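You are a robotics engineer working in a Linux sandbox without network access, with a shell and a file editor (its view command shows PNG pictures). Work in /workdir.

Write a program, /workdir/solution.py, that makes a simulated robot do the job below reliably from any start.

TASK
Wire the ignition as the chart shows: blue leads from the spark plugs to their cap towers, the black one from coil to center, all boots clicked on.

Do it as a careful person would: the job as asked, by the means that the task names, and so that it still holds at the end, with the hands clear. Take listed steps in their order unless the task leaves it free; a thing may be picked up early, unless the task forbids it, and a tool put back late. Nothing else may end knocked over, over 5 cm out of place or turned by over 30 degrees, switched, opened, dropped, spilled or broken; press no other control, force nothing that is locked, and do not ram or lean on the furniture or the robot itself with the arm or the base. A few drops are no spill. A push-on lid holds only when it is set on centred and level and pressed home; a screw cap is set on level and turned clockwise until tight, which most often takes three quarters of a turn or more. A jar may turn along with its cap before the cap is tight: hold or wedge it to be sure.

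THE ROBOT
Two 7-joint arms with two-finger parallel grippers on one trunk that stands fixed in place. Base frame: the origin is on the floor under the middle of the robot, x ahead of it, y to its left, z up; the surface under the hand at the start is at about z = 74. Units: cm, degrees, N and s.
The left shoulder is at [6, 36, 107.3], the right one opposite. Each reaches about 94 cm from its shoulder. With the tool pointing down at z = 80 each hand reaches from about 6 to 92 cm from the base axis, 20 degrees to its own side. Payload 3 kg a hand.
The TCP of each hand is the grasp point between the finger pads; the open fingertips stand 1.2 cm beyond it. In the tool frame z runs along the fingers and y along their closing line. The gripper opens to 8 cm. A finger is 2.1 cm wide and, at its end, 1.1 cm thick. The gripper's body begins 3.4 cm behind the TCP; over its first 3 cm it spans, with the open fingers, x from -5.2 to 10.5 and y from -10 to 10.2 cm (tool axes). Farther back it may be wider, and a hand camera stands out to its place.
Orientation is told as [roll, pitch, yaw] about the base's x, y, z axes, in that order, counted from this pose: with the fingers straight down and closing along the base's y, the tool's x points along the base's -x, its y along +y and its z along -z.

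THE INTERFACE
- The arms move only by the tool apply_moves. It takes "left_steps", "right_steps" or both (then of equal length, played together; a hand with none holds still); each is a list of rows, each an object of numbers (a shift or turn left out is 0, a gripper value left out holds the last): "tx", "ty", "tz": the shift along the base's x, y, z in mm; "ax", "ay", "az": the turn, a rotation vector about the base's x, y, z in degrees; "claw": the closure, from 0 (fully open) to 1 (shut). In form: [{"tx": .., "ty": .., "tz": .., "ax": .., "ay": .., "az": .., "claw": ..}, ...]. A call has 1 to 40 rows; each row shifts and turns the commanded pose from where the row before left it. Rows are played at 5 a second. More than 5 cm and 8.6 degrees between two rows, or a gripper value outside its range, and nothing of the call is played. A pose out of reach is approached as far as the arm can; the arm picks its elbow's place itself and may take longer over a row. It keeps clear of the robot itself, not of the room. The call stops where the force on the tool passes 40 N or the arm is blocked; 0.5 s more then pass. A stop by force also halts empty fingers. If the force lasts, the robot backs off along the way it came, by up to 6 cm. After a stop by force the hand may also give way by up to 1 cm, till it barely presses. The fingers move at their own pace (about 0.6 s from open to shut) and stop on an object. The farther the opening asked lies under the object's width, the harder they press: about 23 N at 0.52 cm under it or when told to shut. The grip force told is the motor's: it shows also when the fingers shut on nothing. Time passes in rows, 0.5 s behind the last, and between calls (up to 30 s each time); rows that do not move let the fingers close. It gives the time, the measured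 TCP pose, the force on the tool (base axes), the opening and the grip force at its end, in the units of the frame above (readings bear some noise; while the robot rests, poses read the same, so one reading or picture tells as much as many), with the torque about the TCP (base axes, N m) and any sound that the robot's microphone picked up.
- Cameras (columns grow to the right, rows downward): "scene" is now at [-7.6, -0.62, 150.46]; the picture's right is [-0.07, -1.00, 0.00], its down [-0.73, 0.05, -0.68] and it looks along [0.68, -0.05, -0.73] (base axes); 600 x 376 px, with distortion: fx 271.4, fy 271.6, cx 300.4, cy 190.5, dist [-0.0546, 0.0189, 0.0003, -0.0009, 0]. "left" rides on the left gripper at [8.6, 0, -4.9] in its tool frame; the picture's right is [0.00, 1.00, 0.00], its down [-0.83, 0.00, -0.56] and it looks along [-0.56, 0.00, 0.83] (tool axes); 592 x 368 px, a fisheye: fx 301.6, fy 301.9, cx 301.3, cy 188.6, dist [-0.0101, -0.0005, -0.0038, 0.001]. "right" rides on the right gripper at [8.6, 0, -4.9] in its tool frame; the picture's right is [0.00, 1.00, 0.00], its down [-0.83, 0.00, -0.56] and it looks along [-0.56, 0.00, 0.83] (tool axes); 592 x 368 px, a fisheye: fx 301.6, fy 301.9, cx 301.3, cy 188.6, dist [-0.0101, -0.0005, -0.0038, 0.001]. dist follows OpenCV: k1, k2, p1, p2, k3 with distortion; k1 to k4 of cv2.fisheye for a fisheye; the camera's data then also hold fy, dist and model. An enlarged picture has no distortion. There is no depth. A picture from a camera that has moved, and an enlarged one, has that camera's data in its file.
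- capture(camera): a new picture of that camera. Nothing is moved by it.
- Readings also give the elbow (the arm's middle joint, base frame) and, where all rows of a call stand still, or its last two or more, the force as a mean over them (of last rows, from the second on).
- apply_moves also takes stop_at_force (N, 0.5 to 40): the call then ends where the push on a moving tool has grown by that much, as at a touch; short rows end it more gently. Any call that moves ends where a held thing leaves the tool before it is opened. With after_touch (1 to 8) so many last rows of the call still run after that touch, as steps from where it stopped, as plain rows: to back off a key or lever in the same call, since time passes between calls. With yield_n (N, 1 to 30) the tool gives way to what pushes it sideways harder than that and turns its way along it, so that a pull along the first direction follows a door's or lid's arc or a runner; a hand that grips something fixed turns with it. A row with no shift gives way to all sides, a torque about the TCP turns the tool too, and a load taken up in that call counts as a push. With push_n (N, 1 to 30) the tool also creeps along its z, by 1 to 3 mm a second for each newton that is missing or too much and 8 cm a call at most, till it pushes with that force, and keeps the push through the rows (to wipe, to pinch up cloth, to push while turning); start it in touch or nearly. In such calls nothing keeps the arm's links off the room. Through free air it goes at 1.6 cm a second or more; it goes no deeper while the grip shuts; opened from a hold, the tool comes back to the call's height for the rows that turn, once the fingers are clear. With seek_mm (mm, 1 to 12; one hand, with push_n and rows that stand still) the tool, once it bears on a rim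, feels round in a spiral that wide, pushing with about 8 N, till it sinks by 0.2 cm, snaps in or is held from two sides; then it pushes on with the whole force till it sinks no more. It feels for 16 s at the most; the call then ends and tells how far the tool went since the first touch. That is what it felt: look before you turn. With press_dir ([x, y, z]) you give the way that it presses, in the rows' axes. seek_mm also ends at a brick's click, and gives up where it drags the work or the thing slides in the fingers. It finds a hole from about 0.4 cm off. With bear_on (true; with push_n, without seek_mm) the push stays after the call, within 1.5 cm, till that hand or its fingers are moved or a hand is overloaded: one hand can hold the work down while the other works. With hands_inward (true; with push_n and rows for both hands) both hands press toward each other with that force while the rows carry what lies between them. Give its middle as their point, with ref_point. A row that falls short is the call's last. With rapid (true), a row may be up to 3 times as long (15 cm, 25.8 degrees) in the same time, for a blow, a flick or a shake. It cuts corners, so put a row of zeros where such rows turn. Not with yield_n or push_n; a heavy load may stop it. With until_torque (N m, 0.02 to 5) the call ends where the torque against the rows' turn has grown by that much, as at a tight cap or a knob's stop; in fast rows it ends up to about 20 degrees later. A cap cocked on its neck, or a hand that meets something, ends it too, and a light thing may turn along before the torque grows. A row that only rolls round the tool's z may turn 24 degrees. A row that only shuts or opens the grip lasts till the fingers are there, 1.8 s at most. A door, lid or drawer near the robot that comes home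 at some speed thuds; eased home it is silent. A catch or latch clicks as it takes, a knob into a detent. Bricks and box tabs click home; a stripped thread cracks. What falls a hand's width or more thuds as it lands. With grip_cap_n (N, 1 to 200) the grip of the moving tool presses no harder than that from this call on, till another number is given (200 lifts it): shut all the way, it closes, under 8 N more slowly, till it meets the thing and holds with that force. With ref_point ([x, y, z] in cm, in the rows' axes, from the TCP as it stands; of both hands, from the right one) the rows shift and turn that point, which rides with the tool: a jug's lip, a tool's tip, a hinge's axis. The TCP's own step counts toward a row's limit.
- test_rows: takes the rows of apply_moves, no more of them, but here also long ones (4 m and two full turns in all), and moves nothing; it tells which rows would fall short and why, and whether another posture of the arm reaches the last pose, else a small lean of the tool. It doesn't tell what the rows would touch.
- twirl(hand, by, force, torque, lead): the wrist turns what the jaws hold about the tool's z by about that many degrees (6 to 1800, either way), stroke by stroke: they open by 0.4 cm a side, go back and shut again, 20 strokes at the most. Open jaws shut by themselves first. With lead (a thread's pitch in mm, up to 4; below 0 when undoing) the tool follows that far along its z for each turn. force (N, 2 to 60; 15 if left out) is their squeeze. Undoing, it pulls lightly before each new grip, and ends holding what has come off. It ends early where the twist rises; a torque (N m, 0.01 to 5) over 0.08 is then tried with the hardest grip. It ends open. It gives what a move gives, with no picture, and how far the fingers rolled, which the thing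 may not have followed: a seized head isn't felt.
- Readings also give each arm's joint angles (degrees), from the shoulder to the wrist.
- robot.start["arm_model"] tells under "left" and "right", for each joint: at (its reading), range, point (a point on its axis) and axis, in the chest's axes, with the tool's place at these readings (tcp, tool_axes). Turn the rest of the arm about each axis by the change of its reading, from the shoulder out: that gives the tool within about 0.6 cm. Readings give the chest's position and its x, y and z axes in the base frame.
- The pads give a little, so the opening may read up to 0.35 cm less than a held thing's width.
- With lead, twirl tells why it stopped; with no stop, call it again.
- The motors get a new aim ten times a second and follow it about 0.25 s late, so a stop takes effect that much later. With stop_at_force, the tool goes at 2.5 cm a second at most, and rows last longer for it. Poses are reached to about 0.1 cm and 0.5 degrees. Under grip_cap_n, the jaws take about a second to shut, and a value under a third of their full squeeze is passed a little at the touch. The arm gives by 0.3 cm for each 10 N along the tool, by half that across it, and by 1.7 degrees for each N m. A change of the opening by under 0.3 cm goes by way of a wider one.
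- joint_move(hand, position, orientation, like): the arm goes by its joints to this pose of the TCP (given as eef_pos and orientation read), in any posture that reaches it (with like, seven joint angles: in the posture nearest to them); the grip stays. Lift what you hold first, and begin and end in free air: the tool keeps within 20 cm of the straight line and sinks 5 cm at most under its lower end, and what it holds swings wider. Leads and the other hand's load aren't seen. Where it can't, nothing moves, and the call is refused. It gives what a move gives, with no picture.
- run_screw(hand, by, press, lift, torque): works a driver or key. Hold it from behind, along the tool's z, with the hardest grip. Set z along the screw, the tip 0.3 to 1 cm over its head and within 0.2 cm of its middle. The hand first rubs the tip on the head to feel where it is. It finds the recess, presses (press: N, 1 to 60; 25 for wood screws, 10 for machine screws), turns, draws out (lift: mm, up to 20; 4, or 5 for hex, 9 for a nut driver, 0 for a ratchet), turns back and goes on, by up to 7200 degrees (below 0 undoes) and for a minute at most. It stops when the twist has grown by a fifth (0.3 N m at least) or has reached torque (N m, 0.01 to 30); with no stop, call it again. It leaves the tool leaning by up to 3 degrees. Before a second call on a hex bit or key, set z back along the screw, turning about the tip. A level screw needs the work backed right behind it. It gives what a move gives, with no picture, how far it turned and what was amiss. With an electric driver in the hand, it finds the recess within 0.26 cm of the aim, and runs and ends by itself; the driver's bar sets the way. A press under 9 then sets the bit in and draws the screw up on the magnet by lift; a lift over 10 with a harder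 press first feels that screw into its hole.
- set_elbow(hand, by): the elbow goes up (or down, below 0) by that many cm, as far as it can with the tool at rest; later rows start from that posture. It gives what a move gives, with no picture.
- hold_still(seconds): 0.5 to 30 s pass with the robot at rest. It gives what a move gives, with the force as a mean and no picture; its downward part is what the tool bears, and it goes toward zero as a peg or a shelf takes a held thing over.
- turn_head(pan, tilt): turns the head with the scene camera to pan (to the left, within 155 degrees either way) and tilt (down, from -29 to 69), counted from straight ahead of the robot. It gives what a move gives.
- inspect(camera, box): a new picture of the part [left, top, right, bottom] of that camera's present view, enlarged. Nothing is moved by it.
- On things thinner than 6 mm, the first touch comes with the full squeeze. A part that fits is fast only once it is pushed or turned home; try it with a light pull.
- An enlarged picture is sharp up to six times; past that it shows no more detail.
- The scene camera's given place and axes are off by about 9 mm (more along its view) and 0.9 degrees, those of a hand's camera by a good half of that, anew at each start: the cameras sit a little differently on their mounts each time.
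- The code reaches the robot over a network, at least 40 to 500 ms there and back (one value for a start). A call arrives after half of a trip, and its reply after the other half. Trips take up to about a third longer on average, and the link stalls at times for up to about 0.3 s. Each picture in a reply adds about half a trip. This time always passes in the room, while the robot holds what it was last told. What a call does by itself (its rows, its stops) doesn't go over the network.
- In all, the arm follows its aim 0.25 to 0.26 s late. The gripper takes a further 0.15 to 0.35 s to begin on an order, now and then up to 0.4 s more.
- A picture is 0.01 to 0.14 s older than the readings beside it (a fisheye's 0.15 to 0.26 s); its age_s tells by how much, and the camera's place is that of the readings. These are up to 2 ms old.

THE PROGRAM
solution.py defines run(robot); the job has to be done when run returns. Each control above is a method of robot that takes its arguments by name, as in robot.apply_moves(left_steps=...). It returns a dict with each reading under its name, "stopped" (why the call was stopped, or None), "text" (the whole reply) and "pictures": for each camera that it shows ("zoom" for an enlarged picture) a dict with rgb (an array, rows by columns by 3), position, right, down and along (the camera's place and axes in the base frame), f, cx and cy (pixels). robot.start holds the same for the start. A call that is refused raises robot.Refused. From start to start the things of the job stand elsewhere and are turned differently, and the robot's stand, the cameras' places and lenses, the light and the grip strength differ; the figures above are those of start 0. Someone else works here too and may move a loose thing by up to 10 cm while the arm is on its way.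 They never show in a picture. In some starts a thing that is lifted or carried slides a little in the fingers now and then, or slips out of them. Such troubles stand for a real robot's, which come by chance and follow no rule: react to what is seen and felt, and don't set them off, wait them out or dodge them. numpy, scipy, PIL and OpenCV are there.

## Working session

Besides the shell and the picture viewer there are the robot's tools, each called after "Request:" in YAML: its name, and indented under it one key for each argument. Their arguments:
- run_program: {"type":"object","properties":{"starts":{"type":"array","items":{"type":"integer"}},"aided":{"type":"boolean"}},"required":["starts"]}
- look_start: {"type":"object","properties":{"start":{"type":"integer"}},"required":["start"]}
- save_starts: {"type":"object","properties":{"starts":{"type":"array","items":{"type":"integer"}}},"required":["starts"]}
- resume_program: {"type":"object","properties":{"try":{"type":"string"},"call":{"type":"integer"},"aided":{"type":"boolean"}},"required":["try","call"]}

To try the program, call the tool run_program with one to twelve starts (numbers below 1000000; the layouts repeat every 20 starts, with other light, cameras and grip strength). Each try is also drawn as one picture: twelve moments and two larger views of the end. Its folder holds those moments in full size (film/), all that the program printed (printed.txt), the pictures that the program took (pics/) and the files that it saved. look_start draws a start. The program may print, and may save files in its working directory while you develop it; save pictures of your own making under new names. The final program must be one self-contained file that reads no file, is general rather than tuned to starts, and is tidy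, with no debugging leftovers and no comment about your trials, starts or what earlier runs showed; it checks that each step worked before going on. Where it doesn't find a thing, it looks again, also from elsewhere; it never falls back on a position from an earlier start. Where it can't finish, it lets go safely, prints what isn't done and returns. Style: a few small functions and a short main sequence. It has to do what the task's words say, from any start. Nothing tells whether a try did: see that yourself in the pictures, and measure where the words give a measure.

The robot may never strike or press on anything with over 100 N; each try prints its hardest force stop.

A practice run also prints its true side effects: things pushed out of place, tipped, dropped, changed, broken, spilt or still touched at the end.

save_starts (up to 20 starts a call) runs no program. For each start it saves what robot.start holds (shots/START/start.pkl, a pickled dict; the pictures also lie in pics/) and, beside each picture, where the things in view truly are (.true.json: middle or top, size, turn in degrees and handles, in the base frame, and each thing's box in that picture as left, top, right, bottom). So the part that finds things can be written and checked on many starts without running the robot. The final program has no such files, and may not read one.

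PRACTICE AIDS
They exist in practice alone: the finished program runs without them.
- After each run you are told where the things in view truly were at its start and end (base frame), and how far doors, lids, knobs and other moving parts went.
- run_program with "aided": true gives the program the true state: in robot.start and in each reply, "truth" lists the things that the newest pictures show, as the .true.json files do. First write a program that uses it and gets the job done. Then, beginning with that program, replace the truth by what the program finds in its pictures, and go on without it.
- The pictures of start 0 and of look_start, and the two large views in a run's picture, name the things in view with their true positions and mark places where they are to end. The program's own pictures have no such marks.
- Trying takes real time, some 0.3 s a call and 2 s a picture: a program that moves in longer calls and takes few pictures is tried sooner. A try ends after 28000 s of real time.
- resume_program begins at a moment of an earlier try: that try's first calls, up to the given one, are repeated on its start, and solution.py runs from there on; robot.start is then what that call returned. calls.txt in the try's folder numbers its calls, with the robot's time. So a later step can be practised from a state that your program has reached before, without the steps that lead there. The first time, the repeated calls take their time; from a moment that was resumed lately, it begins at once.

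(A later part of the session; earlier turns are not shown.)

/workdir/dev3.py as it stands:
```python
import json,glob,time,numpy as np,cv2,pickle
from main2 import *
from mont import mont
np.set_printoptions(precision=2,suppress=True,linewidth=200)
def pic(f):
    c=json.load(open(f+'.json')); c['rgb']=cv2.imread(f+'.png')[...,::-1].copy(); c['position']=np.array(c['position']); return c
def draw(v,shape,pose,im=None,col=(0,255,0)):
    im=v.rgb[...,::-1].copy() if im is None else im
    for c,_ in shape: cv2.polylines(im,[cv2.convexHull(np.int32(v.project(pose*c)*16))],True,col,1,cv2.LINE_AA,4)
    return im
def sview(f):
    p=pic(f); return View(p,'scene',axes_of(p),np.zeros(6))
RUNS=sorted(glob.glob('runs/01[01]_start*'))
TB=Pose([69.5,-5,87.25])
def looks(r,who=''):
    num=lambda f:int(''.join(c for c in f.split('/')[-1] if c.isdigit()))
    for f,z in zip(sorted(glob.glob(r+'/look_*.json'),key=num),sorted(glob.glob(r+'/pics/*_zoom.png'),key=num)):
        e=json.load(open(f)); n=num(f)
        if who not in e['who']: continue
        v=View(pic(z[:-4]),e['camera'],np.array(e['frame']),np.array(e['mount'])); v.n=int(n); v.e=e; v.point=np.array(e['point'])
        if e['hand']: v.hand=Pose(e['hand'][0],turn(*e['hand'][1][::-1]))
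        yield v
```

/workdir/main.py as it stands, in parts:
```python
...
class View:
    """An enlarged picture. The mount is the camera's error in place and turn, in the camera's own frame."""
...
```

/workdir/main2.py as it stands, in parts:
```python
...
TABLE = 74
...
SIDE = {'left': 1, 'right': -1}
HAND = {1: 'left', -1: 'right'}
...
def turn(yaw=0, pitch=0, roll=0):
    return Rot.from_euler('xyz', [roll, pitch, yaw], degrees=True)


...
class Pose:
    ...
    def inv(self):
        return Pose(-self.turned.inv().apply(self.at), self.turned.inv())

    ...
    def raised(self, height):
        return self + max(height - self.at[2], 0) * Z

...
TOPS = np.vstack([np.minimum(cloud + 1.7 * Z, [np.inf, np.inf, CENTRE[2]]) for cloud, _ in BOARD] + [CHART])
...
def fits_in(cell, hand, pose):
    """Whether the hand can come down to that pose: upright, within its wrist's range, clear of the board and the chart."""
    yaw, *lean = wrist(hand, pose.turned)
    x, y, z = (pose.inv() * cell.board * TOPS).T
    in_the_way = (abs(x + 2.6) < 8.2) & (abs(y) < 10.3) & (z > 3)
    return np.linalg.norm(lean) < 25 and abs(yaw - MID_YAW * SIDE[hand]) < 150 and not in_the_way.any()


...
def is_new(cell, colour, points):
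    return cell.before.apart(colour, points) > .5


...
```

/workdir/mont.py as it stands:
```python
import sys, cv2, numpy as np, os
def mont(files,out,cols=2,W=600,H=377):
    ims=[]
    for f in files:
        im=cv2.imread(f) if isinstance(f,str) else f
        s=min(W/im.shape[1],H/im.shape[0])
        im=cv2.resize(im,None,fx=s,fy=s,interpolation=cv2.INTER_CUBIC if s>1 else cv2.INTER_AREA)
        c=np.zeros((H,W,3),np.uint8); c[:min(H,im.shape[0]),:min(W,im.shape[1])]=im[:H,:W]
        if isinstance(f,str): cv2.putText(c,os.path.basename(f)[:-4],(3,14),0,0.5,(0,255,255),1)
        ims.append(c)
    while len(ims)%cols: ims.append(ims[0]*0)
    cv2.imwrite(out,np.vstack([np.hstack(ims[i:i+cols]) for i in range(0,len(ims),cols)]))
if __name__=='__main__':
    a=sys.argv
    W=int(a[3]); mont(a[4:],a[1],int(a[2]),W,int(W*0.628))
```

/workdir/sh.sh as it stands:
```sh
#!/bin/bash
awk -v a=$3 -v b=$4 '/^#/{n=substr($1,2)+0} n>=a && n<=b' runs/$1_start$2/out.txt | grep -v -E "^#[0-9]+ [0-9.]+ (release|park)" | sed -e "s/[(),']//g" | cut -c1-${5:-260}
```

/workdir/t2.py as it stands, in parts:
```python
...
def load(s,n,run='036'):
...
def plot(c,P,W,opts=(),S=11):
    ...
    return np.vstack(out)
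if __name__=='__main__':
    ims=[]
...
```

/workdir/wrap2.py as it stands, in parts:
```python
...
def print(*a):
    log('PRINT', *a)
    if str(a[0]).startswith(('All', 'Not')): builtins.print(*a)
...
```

Request:
resume_program:
  try: "036_start7"
  call: 426

```text
start 7: the program ran to its end; ended at 690 s after 68 calls; force stops 1, the hardest at 62 N; side effects: none; picture: runs/040_start7/film.png
truly, at the start (base frame, cm): blue spark lead middle [64.0, 16.5, 75.6]; blue lead boot middle [80.4, 16.5, 76.3], turned -180.0 degrees; blue lead boot middle [47.6, 16.5, 76.3], turned 0.0 degrees; blue spark lead middle [64.0, 21.3, 75.6]; blue lead boot middle [80.4, 21.3, 76.3], turned -180.0 degrees; blue lead boot middle [47.6, 21.3, 76.3], turned 0.0 degrees; blue spark lead middle [64.0, 26.1, 75.6]; blue lead boot middle [80.4, 26.1, 76.3], turned -180.0 degrees; blue lead boot middle [47.6, 26.1, 76.3], turned 0.0 degrees; blue spark lead middle [64.0, 30.9, 75.6]; blue lead boot middle [80.4, 30.9, 76.3], turned -180.0 degrees; blue lead boot middle [47.6, 30.9, 76.3], turned 0.0 degrees; blue spark lead middle [64.0, -33.8, 75.6]; blue lead boot middle [80.4, -33.8, 76.3], turned -180.0 degrees; blue lead boot middle [47.6, -33.8, 76.3], turned 0.0 degrees; blue spark lead middle [64.0, -38.6, 75.6]
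truly, at the end (base frame, cm): blue spark lead middle [64.0, 16.5, 75.6]; blue lead boot middle [80.4, 16.5, 76.3], turned -180.0 degrees; blue lead boot middle [47.6, 16.5, 76.3], turned 1.0 degrees; blue spark lead middle [58.8, -2.9, 78.2]; blue lead boot middle [66.5, 10.1, 76.2], turned -134.0 degrees; blue lead boot middle [53.3, -16.7, 82.6], turned 52.0 degrees; blue spark lead middle [76.3, -19.1, 81.9]; blue lead boot middle [68.2, -22.9, 75.7], turned 9.0 degrees; blue lead boot middle [73.9, -8.1, 87.1], turned -80.0 degrees; blue spark lead middle [60.7, 23.6, 74.8]; blue lead boot middle [69.1, 13.5, 74.9], turned 158.0 degrees; blue lead boot middle [66.9, 34.2, 74.9], turned -155.0 degrees; blue spark lead middle [64.0, -33.8, 75.6]; blue lead boot middle [80.4, -33.8, 76.3], turned -180.0 degrees; blue lead boot middle [47.6, -33.8, 76.3], turned 0.0 degrees; blue spark lead middle [64.0, -38.6, 75.6]
case 7 15
```

Request:
resume_program:
  try: "036_start2"
  call: 715

```text
start 2: the program ran to its end; ended at 1211 s after 68 calls; force stops 0; side effects: none; picture: runs/041_start2/film.png
truly, at the start (base frame, cm): blue spark lead middle [64.0, 16.5, 75.6]; blue lead boot middle [80.4, 16.5, 76.3], turned 180.0 degrees; blue lead boot middle [47.6, 16.5, 76.3], turned 0.0 degrees; blue spark lead middle [64.0, 21.3, 75.6]; blue lead boot middle [80.4, 21.3, 76.3], turned 180.0 degrees; blue lead boot middle [47.6, 21.3, 76.3], turned 0.0 degrees; blue spark lead middle [64.0, 26.1, 75.6]; blue lead boot middle [80.4, 26.1, 76.3], turned 180.0 degrees; blue lead boot middle [47.6, 26.1, 76.3], turned 0.0 degrees; blue spark lead middle [64.0, 30.9, 75.6]; blue lead boot middle [80.4, 30.9, 76.3], turned 180.0 degrees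; blue lead boot middle [47.6, 30.9, 76.3], turned 0.0 degrees; blue spark lead middle [64.0, -33.8, 75.6]; blue lead boot middle [80.4, -33.8, 76.3], turned 180.0 degrees; blue lead boot middle [47.6, -33.8, 76.3], turned 0.0 degrees; blue spark lead middle [64.0, -38.6, 75.6]
truly, at the end (base frame, cm): blue spark lead middle [63.5, -0.1, 83.7]; blue lead boot middle [69.3, 0.6, 87.1], turned 105.0 degrees; blue lead boot middle [56.0, -11.5, 82.0], turned 35.0 degrees; blue spark lead middle [69.1, -17.1, 85.1]; blue lead boot middle [56.1, -16.4, 81.9], turned 8.0 degrees; blue lead boot middle [73.9, -8.1, 87.1], turned -79.0 degrees; blue spark lead middle [67.4, 3.6, 83.5]; blue lead boot middle [73.8, -1.9, 87.1], turned 97.0 degrees; blue lead boot middle [56.1, -2.5, 82.0], turned 18.0 degrees; blue spark lead middle [65.4, -7.4, 83.7]; blue lead boot middle [69.9, -18.4, 88.5], turned 100.0 degrees; blue lead boot middle [63.7, -11.1, 76.4], turned 100.0 degrees; blue spark lead middle [64.0, -33.8, 75.6]; blue lead boot middle [80.4, -33.8, 76.3], turned 180.0 degrees; blue lead boot middle [47.6, -33.8, 76.3], turned 0.0 degrees; blue spark lead middle [63.4, -9.0, 84.8]
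case 2 15
```

```bash
cd /workdir && ls runs | tail -6
```

```text
036_start9
037_start3
038_start4
039_start5
040_start7
041_start2
```

```bash
cd /workdir && cp main.py solution.py; cat runs/040_start7/printed.txt; grep -n -i -E "stopped|force" runs/036_start7/out.txt | cut -c1-260 | head -20; tail -72 runs/040_start7/calls.txt | head -12; ls runs/040_start7
cat > t3.py <<'E'
from dev3 import *
import pickle
RUN={3:'037_start3',4:'038_start4',5:'039_start5',7:'040_start7',2:'041_start2'}
def views(s): return {k:View(*v) for k,v in pickle.load(open(f'runs/{RUN[s]}/views.pkl','rb')).items()}
if __name__=='__main__':
    vs=views(2); ims=[]
    for k,v in vs.items():
        im=v.rgb[...,::-1].copy(); cv2.putText(im,str(k),(5,30),0,1,(0,255,255),2); ims.append(im); print(k,v.rgb.shape,v.eye)
    mont(ims,'m2.jpg',5,400,300)
E
python3 t3.py
```

```text
case 7 15
423 608.9 s joint_move
424 611.4 s hold_still
425 611.5 s capture
426 611.8 s inspect
427 613.0 s hold_still
428 614.2 s hold_still
429 614.4 s capture
430 614.6 s inspect
431 615.6 s apply_moves
432 619.5 s apply_moves
433 620.6 s hold_still
434 620.8 s capture
calls.txt
film
film.png
pics
printed.txt
solution.py
views.pkl
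scene (377, 600, 3) [ -9.36  -0.03 150.47]
('left', 45, -5) (592, 592, 3) [ 52.83 -17.35 108.16]
('left', 0, 10) (592, 592, 3) [ 55.84  -7.01 111.38]
('left', 0, -25) (592, 592, 3) [ 40.15  -6.64 101.66]
('left', -45, -25) (592, 592, 3) [ 46.98   9.49 101.79]
('left', -90, -25) (592, 592, 3) [ 63.6   16.52 101.59]
('left', -135, -10) (592, 592, 3) [ 75.66   5.29 107.03]
('left', -180, 0) (592, 592, 3) [ 76.05  -7.41 109.54]
('right', 45, -5) (592, 592, 3) [ 53.05   2.93 108.39]
('right', 0, 10) (592, 592, 3) [ 56.59  -7.43 110.71]
('right', 0, -25) (592, 592, 3) [ 40.48  -7.39 101.75]
('right', -45, -25) (592, 592, 3) [ 47.94 -22.97 101.76]
('right', -90, -25) (592, 592, 3) [ 63.89 -29.78 101.82]
('right', -135, -10) (592, 592, 3) [ 75.49 -18.38 106.88]
('right', -180, 0) (592, 592, 3) [ 75.47  -6.51 109.24]
```

View /workdir/m2.jpg

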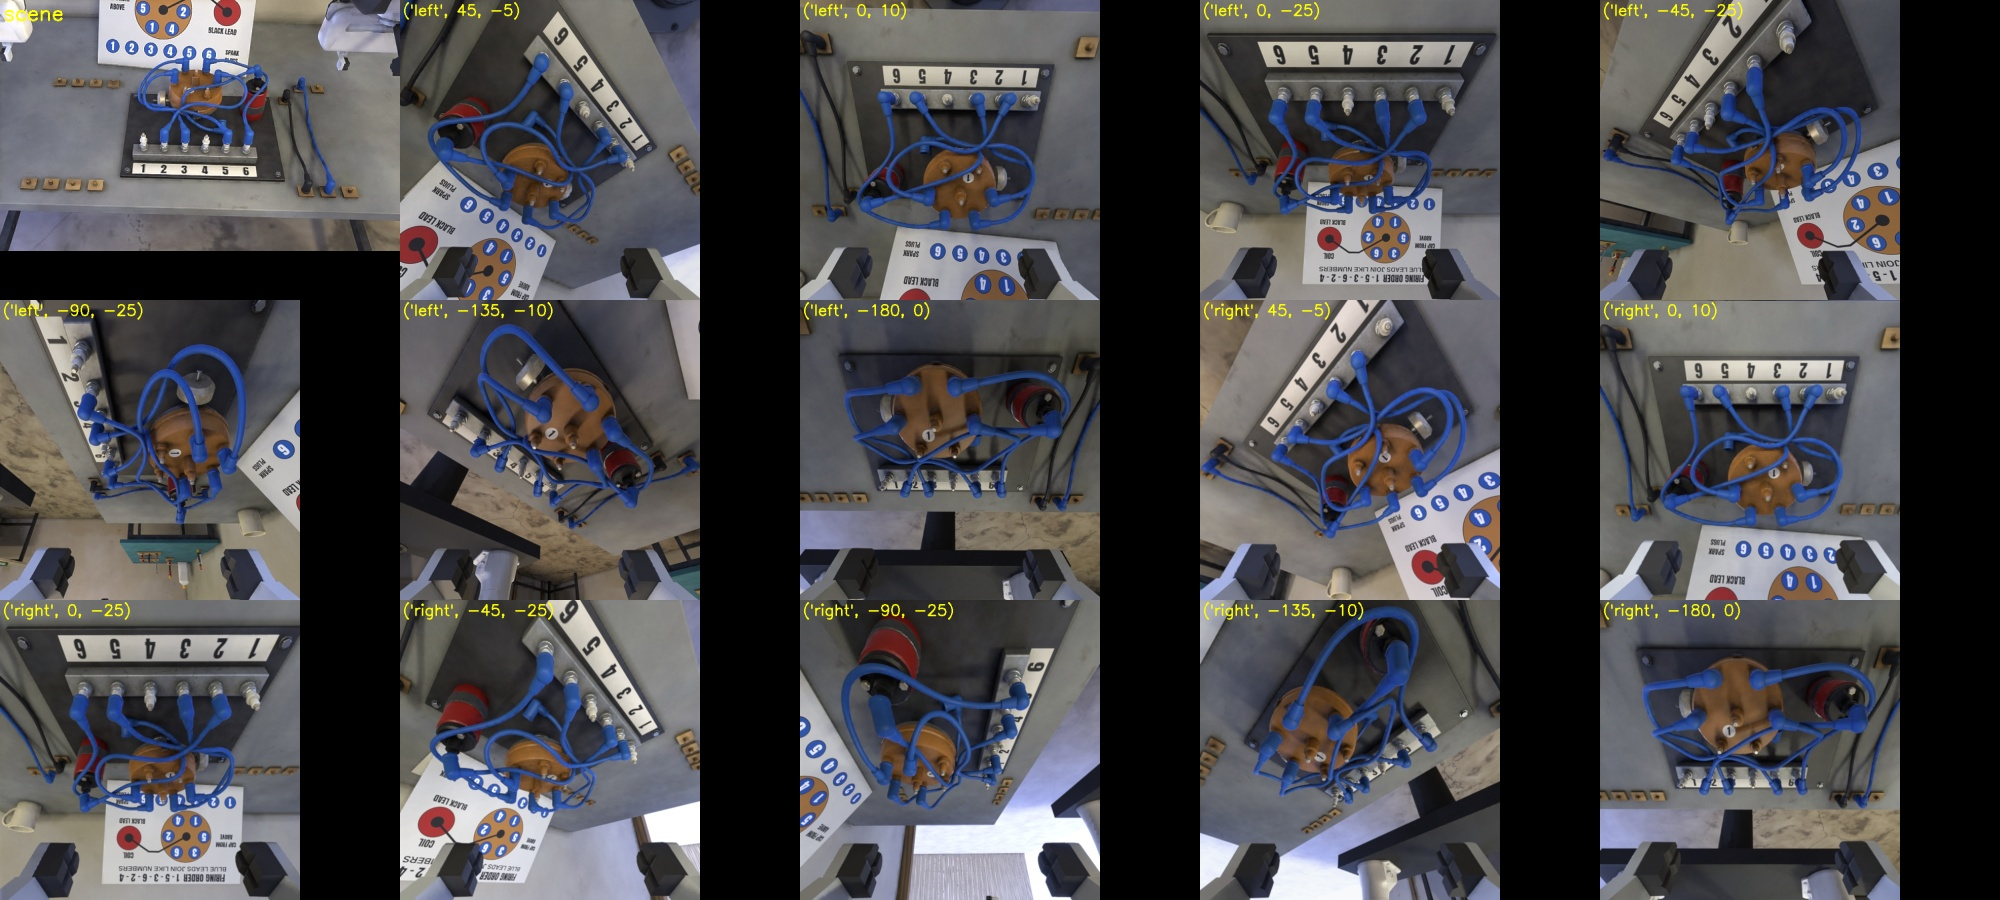

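```bash
cd /workdir && cat > t4.py <<'E'
from t3 import *
from t2 import plot, load
import json
CS=json.load(open('cases.json'))
class K: pass
def case(s):
    c=K(); c.vs=views(s); b=CS[str(s)]['board']; c.board=Pose(b[:3],turn(b[3])); c.before=View(*load(s,CS[str(s)]['n'])[0][0]); return c
def carve(c,keys,margin=.1,share=.85,step=.3):
    points=c.board*np.mgrid[-22:15:step,-26:26:step,-13:8:step].reshape(3,-1).T
    points=points[~(c.vs['scene'].apart('blue',points)>.4)]
    apart=[c.vs[k].apart('blue',points) for k in keys]
    return points[np.less(apart,margin).sum(0)>=np.maximum(share*np.isfinite(apart).sum(0),4)]
KEYS=[(h,y,p) for h in SIDE for y,p in ((45,-5),(-45,-25),(-90,-25),(-135,-10))]
if __name__=='__main__':
    ims=[]
    for s in (2,3,4,5):
        c=case(s); P=carve(c,KEYS); W=P[is_new(c,'blue',P)]; print(s,len(P),len(W)); ims.append(plot(c,P,W))
    cv2.imwrite('m.jpg',np.hstack(ims))
E
time python3 t4.py
```

```text
2 12130 1421
3 3105 866
4 5304 1502
5 6303 2305
real	0m5.504s
user	0m7.070s
sys	0m0.548s
```

View /workdir/m.jpg

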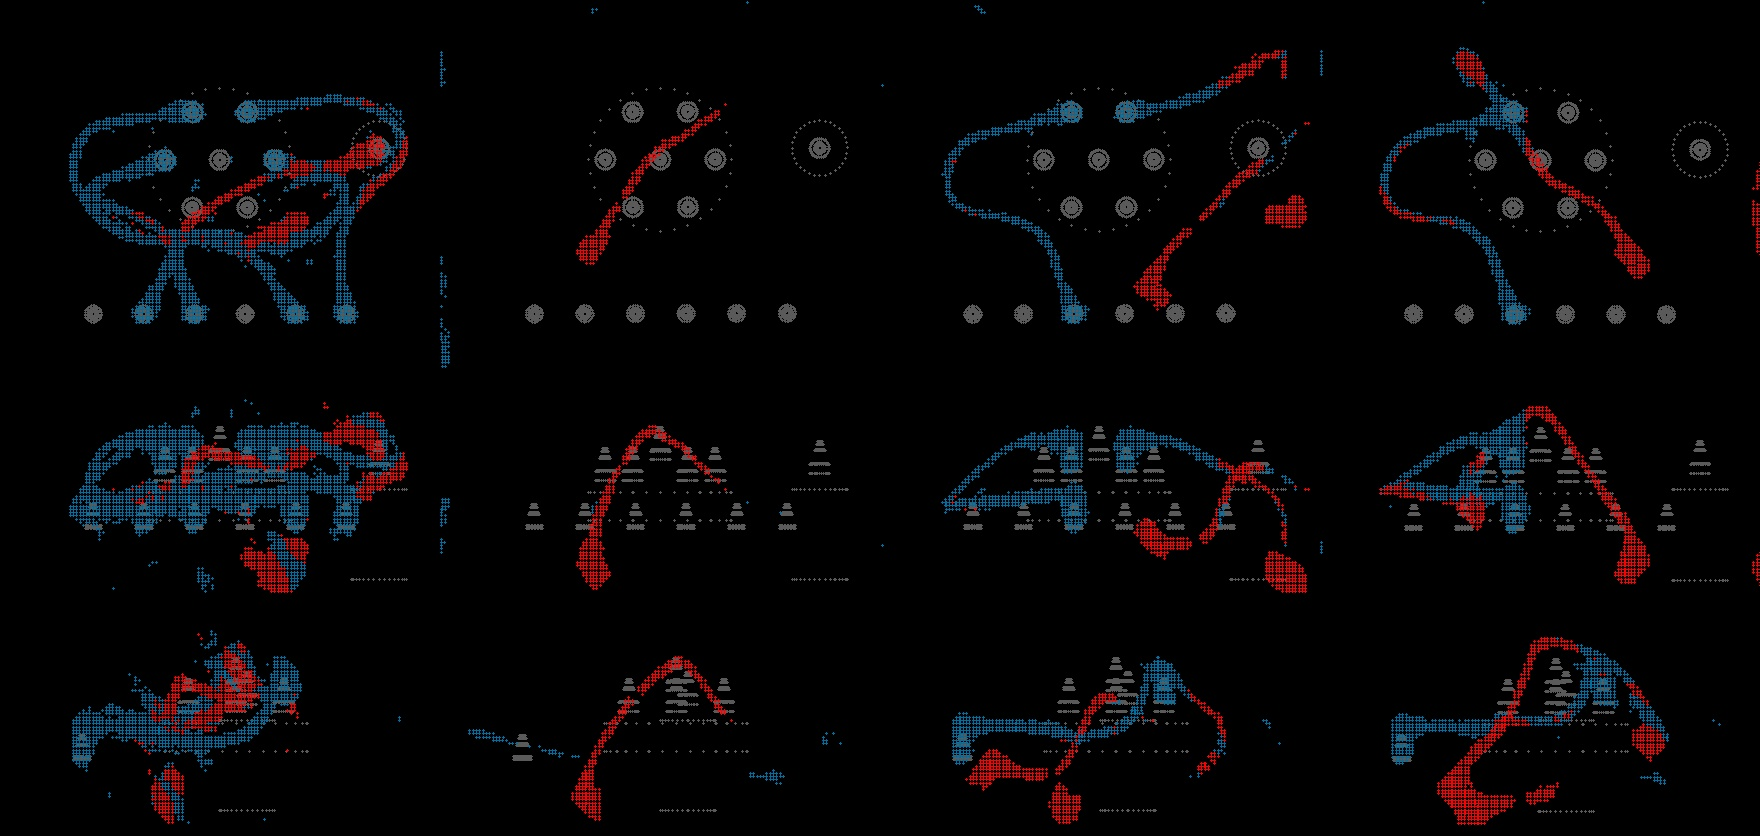

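```bash
cd /workdir && for s in 4 7; do echo == $s; grep -n -E "LEAD|FAULT|PRINT|pop|LAID|snap" runs/036_start$s/out.txt | sed -e "s/[(),']//g" | cut -c1-230 | head -36; done
```

```text
== 4
33:LEAD lead 3 [55.47 -2.65 82.96] [73.8  -2.38 88.06]
59:#111 168.1 click_on<fit l [55.64 -2.63 82.46] [-1 -8 28] [0 0 0] 1.75 28 heard: snap
68:#122 189.4 click_on<fit r [73.85 -2.51 87.34] [0 -7 105] [-5 -4 3] 1.76 28 heard: snap
70:LEAD lead 6 [ 55.52 -16.45  82.96] [73.82 -7.38 88.06]
99:#176 282.2 click_on<fit r [55.58 -16.5 82.22] [0 -7 8] [-4 -1 4] 1.72 28 heard: snap
108:#187 302.2 click_on<fit l [73.88 -7.68 87.57] [0 -7 -80] [-4 -1 1] 1.73 28 heard: snap
110:LEAD lead 5 [ 55.51 -11.85  82.96] [69.46  0.11 88.06]
139:#241 395.8 click_on<fit l [55.53 -11.9 82.24] [0 -7 29] [1 0 0] 1.73 28 heard: snap
144:FAULT fit2 right 12 25
148:PRINT lead 5: the right hand lost its boot
159:#261 436.9 unplug l [55.5 -11.73 85.42] [0 -8 20] [1 0 0] 1.72 28 heard: pop
160:FAULT lift left 3 31
164:PRINT lead 5: the left hand lost its boot
191:PRINT lead 5: the hand missed the cable
217:PRINT lead 5: the hand missed the cable
240:PRINT lead 5: no blue cable lies in the open
264:PRINT lead 5: the hand missed the cable
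== 7
33:LEAD lead 3 [55.53 -2.79 82.96] [73.86 -2.57 88.06]
55:FAULT fit1 right 4 19
59:PRINT lead 3: the right hand lost its boot
64:FAULT lift left 19 22
68:PRINT lead 3: the left hand lost its boot
76:PRINT lead 3: what lies there is no blue boot
104:PRINT lead 3: the left hand needs a better grip
129:#218 306.9 click_on<fit l [55.55 -2.68 82.31] [0 -7 28] [1 1 1] 1.74 34 heard: snap
138:#229 327.4 click_on<fit r [73.81 -2.41 87.48] [0 -7 105] [0 0 0] 1.7 34 heard: snap
140:LEAD lead 6 [ 55.55 -16.59  82.96] [73.87 -7.57 88.06]
169:#283 410.0 click_on<fit r [55.64 -16.48 82.27] [0 -7 8] [-1 -1 1] 1.71 34 heard: snap
178:#294 427.7 click_on<fit l [73.84 -7.64 87.3] [0 -7 -80] [-4 2 18] 1.71 34 heard: snap
180:LEAD lead 5 [ 55.54 -11.99  82.96] [69.53 -0.07 88.06]
209:#348 508.9 click_on<fit l [55.59 -11.89 82.31] [0 -7 28] [0 3 2] 1.72 34 heard: snap
214:FAULT fit2 right 14 25
218:PRINT lead 5: the right hand lost its boot
229:#368 546.5 unplug l [55.48 -12.02 85.42] [-1 -10 35] [0 0 0] 1.81 34 heard: pop
230:FAULT lift left 10 34
234:PRINT lead 5: the left hand lost its boot
261:PRINT lead 5: the hand missed the cable
287:PRINT lead 5: the hand missed the cable
314:PRINT lead 5: the hand missed the cable
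341:PRINT lead 5: the hand missed the cable
```

```bash
cd /workdir && ./sh.sh 036 4 176 275 220 | tail -62; ls runs/036_start4/pics | tr '\n' ' '
```

```text
#176 282.2 click_on<fit r [55.58 -16.5 82.22] [0 -7 8] [-4 -1 4] 1.72 28 heard: snap
#181 294.1 fit l [73.63 -7.39 92.57] [0 -7 -80] [0 0 0] 1.73 28
#182 295.2 click_on<fit l [73.85 -7.38 92.4] [0 -7 -79] [-1 0 0] 1.73 28
   FIT 185 check_grip<click_on<fit left score 0.51 [73.92 -7.35 92.83] [  0.   3. -79.] vs guess [0.02 0.07 0.01] [0.4 3.3 0.3]  0.6s
#186 299.5 click_on<fit l [73.86 -7.47 89.77] [0 -7 -80] [0 -1 0] 1.73 28
#187 302.2 click_on<fit l [73.88 -7.68 87.57] [0 -7 -80] [-4 -1 1] 1.73 28 heard: snap
LEAD lead 5 [ 55.51 -11.85  82.96] [69.46  0.11 88.06]
#202 321.4 pick l [47.64 21.87 89.08] [0 0 0] [0 0 1] 2.7 0
   FIT 205 pick left score 0.64 [47.13 21.41 77.08] [-0.  0.  0.]  4.3s
#206 328.8 pick l [47.0 21.25 89.0] [0 -7 0] [0 0 -1] 2.7 0
#207 330.2 seize<pick l [46.81 21.36 80.44] [0 -6 0] [0 -1 0] 2.7 0
   FIT 210 seize<pick left score 0.63 [47.1  21.42 77.18] [-0.  0.  0.] vs guess [-0.03  0.01  0.1 ] [ 0.1 -0.2  0.3]  0.5s
#211 334.2 grab<seize<pick l [46.67 21.45 79.48] [0 -6 0] [-1 0 0] 2.7 0
#212 336.2 grab<seize<pick l [47.04 21.44 76.67] [0 -7 1] [1 0 0] 2.7 0
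#213 337.7 grab<seize<pick l [47.03 21.44 76.67] [0 -7 1] [-1 -1 0] 1.74 28
#214 339.7 draw_up<_draw<pick l [47.04 21.31 79.62] [0 -7 1] [1 0 0] 1.73 29
#215 347.2 hang<catch l [57.97 30.21 133.4] [0 -7 -90] [0 -1 -1] 1.73 28
#217 355.3 catch r [57.92 9.26 104.11] [179 -79 -90] [-1 0 0] 5.65 0
   FIT 220 untwist<catch right score 0.64 [ 57.76  18.51 105.42] [-176.  -86.  -96.] vs guess [-0.58  0.23 -0.06] [-2.2 -0.1  0.4]  5.9s
#224 367.0 catch r [57.71 14.2 104.64] [-179 -79 -94] [-1 0 -1] 5.65 0
#225 368.1 grab<catch r [57.76 16.16 104.94] [-179 -79 -94] [0 -1 0] 5.65 0
#226 370.1 grab<catch r [57.72 18.83 105.26] [-179 -79 -93] [0 0 -1] 5.65 0
#227 372.1 grab<catch r [57.71 18.84 105.26] [-179 -79 -93] [0 0 -1] 1.71 28
#228 375.8 spread<catch l [60.05 17.92 102.28] [0 -7 -90] [1 0 0] 1.73 28 r [59.9 -8.05 101.87] [0 -7 90] [0 -1 -1] 1.71 28
   FIT 231 check_grip<catch right score 0.57 [ 59.9   -7.7  102.26] [ 0. -1. 90.] vs guess [0.16 0.06 0.08] [ 0.4 -0.7 -0.3]  1.1s
   FIT 234 check_grip<catch left score 0.50 [ 60.12  17.72 102.79] [  0.   4. -90.] vs guess [ 0.16  0.09 -0.03] [ 0.4  3.5 -0.5]  1.3s
#235 387.2 fit l [55.24 -11.9 87.23] [0 -7 28] [0 0 0] 1.73 28 r [74.75 -30.83 97.46] [0 -7 135] [0 0 0] 1.71 28
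#236 388.3 click_on<fit l [55.47 -11.85 87.21] [0 -7 29] [1 0 0] 1.73 28
   FIT 239 check_grip<click_on<fit left score 0.59 [ 55.52 -11.67  87.71] [-0.  4. 27.] vs guess [ 0.07  0.15 -0.  ] [ 0.   3.5 -1.1]  0.9s
#240 392.9 click_on<fit l [55.28 -11.84 84.57] [0 -7 29] [0 -1 1] 1.73 28
#241 395.8 click_on<fit l [55.53 -11.9 82.24] [0 -7 29] [1 0 0] 1.73 28 heard: snap
FAULT fit2 right 12 25
#246 408.5 fit r [63.22 -4.01 102.43] [0 -7 135] [0 0 1] 4.42 0
#247 409.9 fit r [63.23 -4.04 102.32] [0 -7 135] [-1 0 -1] 4.42 0
#248 411.6 fit r [63.23 -4.04 102.32] [0 -7 135] [0 1 0] 0.02 22
PRINT lead 5: the right hand lost its boot
#253 425.5 unplug l [55.65 -11.53 98.99] [0 -7 28] [0 0 0] 2.72 0
#254 427.3 seize<unplug l [55.16 -12.27 86.37] [0 -7 28] [0 0 0] 2.72 0
   FIT 257 seize<unplug left score 0.66 [ 55.49 -11.77  82.82] [ 0. -1. 20.] vs guess [ 0.02  0.07 -0.14] [ 0.2 -1.5 -8.2]  0.7s
#258 431.6 grab<seize<unplug l [54.92 -12.01 85.11] [0 -8 20] [0 0 -1] 2.72 0
#259 433.6 grab<seize<unplug l [55.51 -11.66 82.45] [0 -8 20] [0 0 0] 2.72 0
#260 435.2 grab<seize<unplug l [55.54 -11.86 82.59] [0 -8 20] [4 -5 0] 1.72 28
#261 436.9 unplug l [55.5 -11.73 85.42] [0 -8 20] [1 0 0] 1.72 28 heard: pop
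FAULT lift left 3 31
#262 438.8 hang<catch l [60.53 -8.93 96.03] [0 0 20] [0 -1 0] 4.45 0
#263 440.2 hang<catch l [60.55 -8.91 96.03] [0 0 20] [0 0 0] 4.45 0
#264 441.9 hang<catch l [60.55 -8.91 96.03] [0 0 20] [0 0 -1] 0.0 21
PRINT lead 5: the left hand lost its boot
   FELL 270 138 before 194
   FELL 273 138 before 194
000_left.json 000_left.png 000_right.json 000_right.png 000_scene.json 000_scene.png 009_scene.json 009_scene.png 010_zoom.json 010_zoom.png 012_scene.json 012_scene.png 013_zoom.json 013_zoom.png 018_left.json 018_left.png 019_zoom.json 019_zoom.png 024_left.json 024_left.png 025_zoom.json 025_zoom.png 030_left.json 030_left.png 031_zoom.json 031_zoom.png 036_left.json 036_left.png 037_zoom.json 037_zoom.png 046_right.json 046_right.png 047_zoom.json 047_zoom.png 051_right.json 051_right.png 053_zoom.json 053_zoom.png 058_right.json 058_right.png 059_zoom.json 059_zoom.png 064_right.json 064_right.png 065_zoom.json 065_zoom.png 071_scene.json 071_scene.png 072_zoom.json 072_zoom.png 074_scene.json 074_scene.png 075_zoom.json 075_zoom.png 077_scene.json 077_scene.png 078_zoom.json 078_zoom.png 080_scene.json 080_scene.png 081_zoom.json 081_zoom.png 086_left.json 086_left.png 087_zoom.json 087_zoom.png 092_left.json 092_left.png 093_zoom.json 093_zoom.png 105_right.json 105_right.png 106_zoom.json 106_zoom.png 108_scene.json 108_scene.png 109_zoom.json 109_zoom.png 118_left.json 118_left.png 119_zoom.json 119_zoom.png 121_right.json 121_right.png 122_zoom.json 122_zoom.png 127_left.json 127_left.png 128_zoom.json 128_zoom.png 140_right.json 140_right.png 141_zoom.json 141_zoom.png 150_scene.json 150_scene.png 151_zoom.json 151_zoom.png 153_scene.json 153_scene.png 154_zoom.json 154_zoom.png 156_scene.json 156_scene.png 157_zoom.json 157_zoom.png 161_left.json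 161_left.png 162_zoom.json 162_zoom.png 167_left.json 167_left.png 168_zoom.json 168_zoom.png 178_right.json 178_right.png 179_zoom.json 179_zoom.png 181_scene.json 181_scene.png 182_zoom.json 182_zoom.png 190_right.json 190_right.png 191_zoom.json 191_zoom.png 193_left.json 193_left.png 194_zoom.json 194_zoom.png 198_right.json 198_right.png 199_zoom.json 199_zoom.png 211_left.json 211_left.png 212_zoom.json 212_zoom.png 221_scene.json 221_scene.png 222_zoom.json 222_zoom.png 224_scene.json 224_scene.png 225_zoom.json 225_zoom.png 227_scene.json 227_scene.png 228_zoom.json 228_zoom.png 232_left.json 232_left.png 233_zoom.json 233_zoom.png 237_left.json 237_left.png 238_zoom.json 238_zoom.png 249_right.json 249_right.png 250_zoom.json 250_zoom.png 252_scene.json 252_scene.png 253_zoom.json 253_zoom.png 260_right.json 260_right.png 261_zoom.json 261_zoom.png 264_left.json 264_left.png 265_zoom.json 265_zoom.png 269_left.json 269_left.png 270_zoom.json 270_zoom.png 289_left.json 289_left.png 290_zoom.json 290_zoom.png 303_scene.json 303_scene.png 304_zoom.json 304_zoom.png 306_scene.json 306_scene.png 307_zoom.json 307_zoom.png 309_scene.json 309_scene.png 310_zoom.json 310_zoom.png 314_left.json 314_left.png 315_zoom.json 315_zoom.png 318_left.json 318_left.png 319_zoom.json 319_zoom.png 322_left.json 322_left.png 323_zoom.json 323_zoom.png 327_left.json 327_left.png 328_zoom.json 328_zoom.png 335_right.json 335_right.png 336_zoom.json 336_zoom.png 339_right.json 339_right.png 340_zoom.json 340_zoom.png 343_right.json 343_right.png 344_zoom.json 344_zoom.png 348_right.json 348_right.png 349_zoom.json 349_zoom.png 354_scene.json 354_scene.png 355_zoom.json 355_zoom.png 364_scene.json 364_scene.png 365_zoom.json 365_zoom.png 367_scene.json 367_scene.png 368_zoom.json 368_zoom.png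 372_left.json 372_left.png 373_zoom.json 373_zoom.png 376_left.json 376_left.png 377_zoom.json 377_zoom.png 380_left.json 380_left.png 381_zoom.json 381_zoom.png 384_left.json 384_left.png 385_zoom.json 385_zoom.png 393_right.json 393_right.png 394_zoom.json 394_zoom.png 397_right.json 397_right.png 398_zoom.json 398_zoom.png 401_right.json 401_right.png 402_zoom.json 402_zoom.png 405_right.json 405_right.png 406_zoom.json 406_zoom.png 412_scene.json 412_scene.png 413_zoom.json 413_zoom.png 422_scene.json 422_scene.png 423_zoom.json 423_zoom.png 425_scene.json 425_scene.png 426_zoom.json 426_zoom.png 428_scene.json 428_scene.png 429_zoom.json 429_zoom.png 433_left.json 433_left.png 434_zoom.json 434_zoom.png 437_left.json 437_left.png 438_zoom.json 438_zoom.png 441_left.json 441_left.png 442_zoom.json 442_zoom.png 445_left.json 445_left.png 446_zoom.json 446_zoom.png 454_right.json 454_right.png 455_zoom.json 455_zoom.png 458_right.json 458_right.png 459_zoom.json 459_zoom.png 462_right.json 462_right.png 463_zoom.json 463_zoom.png 466_right.json 466_right.png 467_zoom.json 467_zoom.png 472_scene.json 472_scene.png 473_zoom.json 473_zoom.png 475_scene.json 475_scene.png 476_zoom.json 476_zoom.png 478_scene.json 478_scene.png 479_zoom.json 479_zoom.png 481_scene.json 481_scene.png 482_zoom.json 482_zoom.png 486_left.json 486_left.png 487_zoom.json 487_zoom.png 490_left.json 490_left.png 491_zoom.json 491_zoom.png 494_left.json 494_left.png 495_zoom.json 495_zoom.png 498_left.json 498_left.png 499_zoom.json 499_zoom.png 506_right.json 506_right.png 507_zoom.json 507_zoom.png 511_right.json 511_right.png 512_zoom.json 512_zoom.png 515_right.json 515_right.png 516_zoom.json 516_zoom.png 519_right.json 519_right.png 520_zoom.json 520_zoom.png 525_scene.json 525_scene.png 526_zoom.json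 526_zoom.png 
```

```bash
cd /workdir && python3 - <<'E'
import cv2
from mont import mont
ims=[]
for r,fs in (('036_start4',['222_zoom','269_left','289_left','304_zoom','355_zoom']),('038_start4',[])):
    for f in fs:
        im=cv2.imread(f'runs/{r}/pics/{f}.png'); cv2.putText(im,f,(5,25),0,.8,(0,255,255),2); ims.append(im)
from t3 import views
im=views(4)['scene'].rgb[...,::-1].copy(); cv2.putText(im,'replay',(5,25),0,.8,(0,255,255),2); ims.append(im)
mont(ims,'m2.jpg',3,600,380)
E
diff <(awk '{print $1,$NF}' runs/036_start4/calls.txt | head -319) <(awk '{print $1,$NF}' runs/038_start4/calls.txt | head -319) | head -3; paste <(sed -n '100p;176p;187p;241p;261p;319p' runs/036_start4/calls.txt) <(sed -n '100p;176p;187p;241p;261p;319p' runs/038_start4/calls.txt)
```

```text
100 149.8 s capture	100 148.7 s capture
176 282.2 s apply_moves	176 279.6 s apply_moves
187 302.2 s apply_moves	187 299.9 s apply_moves
241 395.8 s apply_moves	241 392.5 s apply_moves
261 436.9 s apply_moves	261 431.6 s apply_moves
319 518.7 s inspect	319 512.8 s inspect
```

View /workdir/m2.jpg

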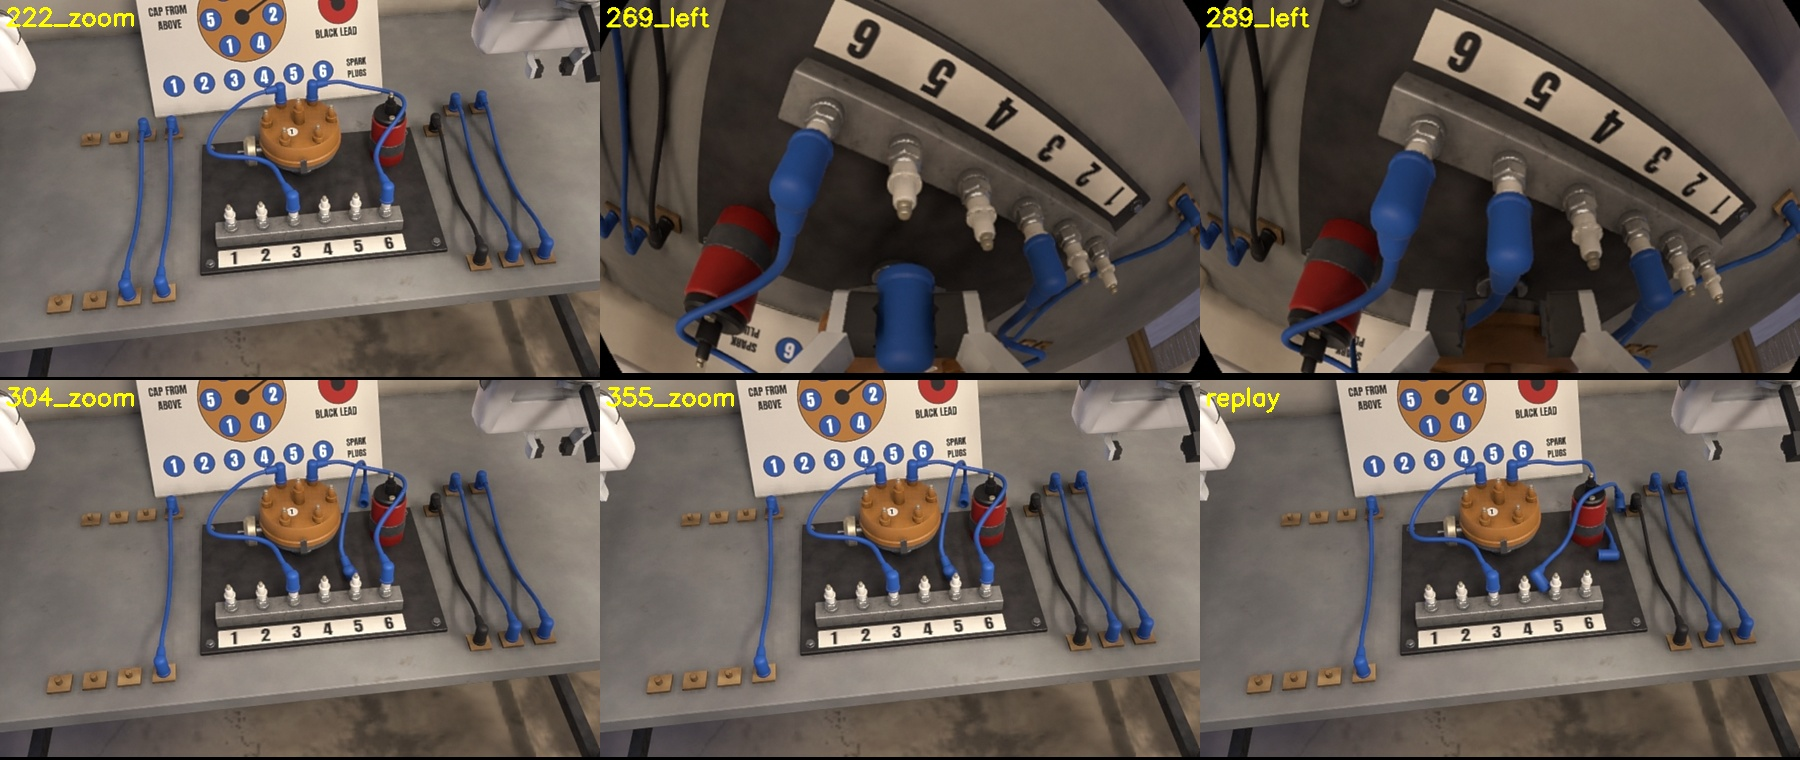

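```bash
cd /workdir && cat > t5.py <<'E'
from t4 import *
import time
def pinches2(cell, points, wanted):
    near_all = np.vstack([points, cell.board * TOPS - 1.7 * Z]); mine = np.r_[wanted, np.zeros(len(TOPS), bool)]
    for seed in points[wanted][::wanted.sum() // 200 + 1]:
        bit = near_all[mine & (np.linalg.norm(near_all - seed, axis=1) < 1.2)]
        close = np.linalg.norm((near_all - seed)[:, :2], axis=1) < 5
        if len(bit) < 20: continue
        at = bit.mean(0)
        for yaw in range(-180, 180, 15):
            hand, pose = HAND[np.sign(at[1] - cell.board.at[1])], Pose(at + .6 * Z, turn(yaw)).raised(TABLE + 1.4)
            x, y, z = (pose.inv() * near_all[close]).T
            swept = (abs(x) < 1.3) & (z > -1.4)
            across = np.sort(np.r_[0, abs(y[swept]), 9])
            half = across[np.argmax(np.diff(across) > 1.7)]
            if 0 < half < 1.7 and mine[close][swept & (abs(y) <= half)].mean() > .9 and fits_in(cell, hand, pose):
                yield hand, pose, half
if __name__=='__main__':
  for name,keys in (('m.jpg',[(h,y,p) for h in ['left'] for y,p in ((45,-5),(0,10),(0,-25),(-45,-25),(-90,-25),(-135,-10))]),('m2.jpg',KEYS)):
    ims=[]
    for s in (2,3,4,5,7):
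        c=case(s); P=carve(c,keys,share=.8); new=c.before.apart('blue',P); w=(new>.5)&(abs((c.board.inv()*P)[:,1])<19); t=time.time()
        o=list(pinches2(c,P,w)); o.sort(key=lambda o:o[2]-min(c.before.apart('blue',o[1].at[None]-.6*Z)[0],2)+abs(o[1].yaw())/900)
        print(s,len(P),w.sum(),len(o),'%.1fs'%(time.time()-t),[(h,p.at.round(1),round(p.yaw()),round(hf,1)) for h,p,hf in o[:1]]); ims.append(plot(c,P,P[w],o,S=10))
    cv2.imwrite(name,np.hstack(ims))
E
time python3 t5.py
```

```text
2 19410 2882 0 1.5s []
3 1754 1381 119 1.6s [('left', array([68. , -2.9, 88.4]), -30, np.float64(0.4))]
4 5806 1826 0 0.9s []
5 7416 2022 49 1.1s [('right', array([67.1, -6.8, 89.7]), 60, np.float64(0.5))]
7 6288 4077 7 1.1s [('right', array([ 56.1, -10.2,  83.8]), 60, np.float64(0.5))]
2 12200 1421 6 0.9s [('right', array([65.7, -5.1, 87.2]), -75, np.float64(1.0))]
3 3696 866 163 2.1s [('left', array([68.1, -3. , 88.5]), -30, np.float64(0.4))]
4 5807 1506 0 0.7s []
5 7139 1333 130 2.3s [('right', array([66.9, -7.2, 89. ]), 60, np.float64(0.4))]
7 5113 2074 26 1.2s [('right', array([ 56.2, -10.1,  83.4]), 60, np.float64(0.6))]
real	0m25.497s
user	0m28.930s
sys	0m1.465s
```

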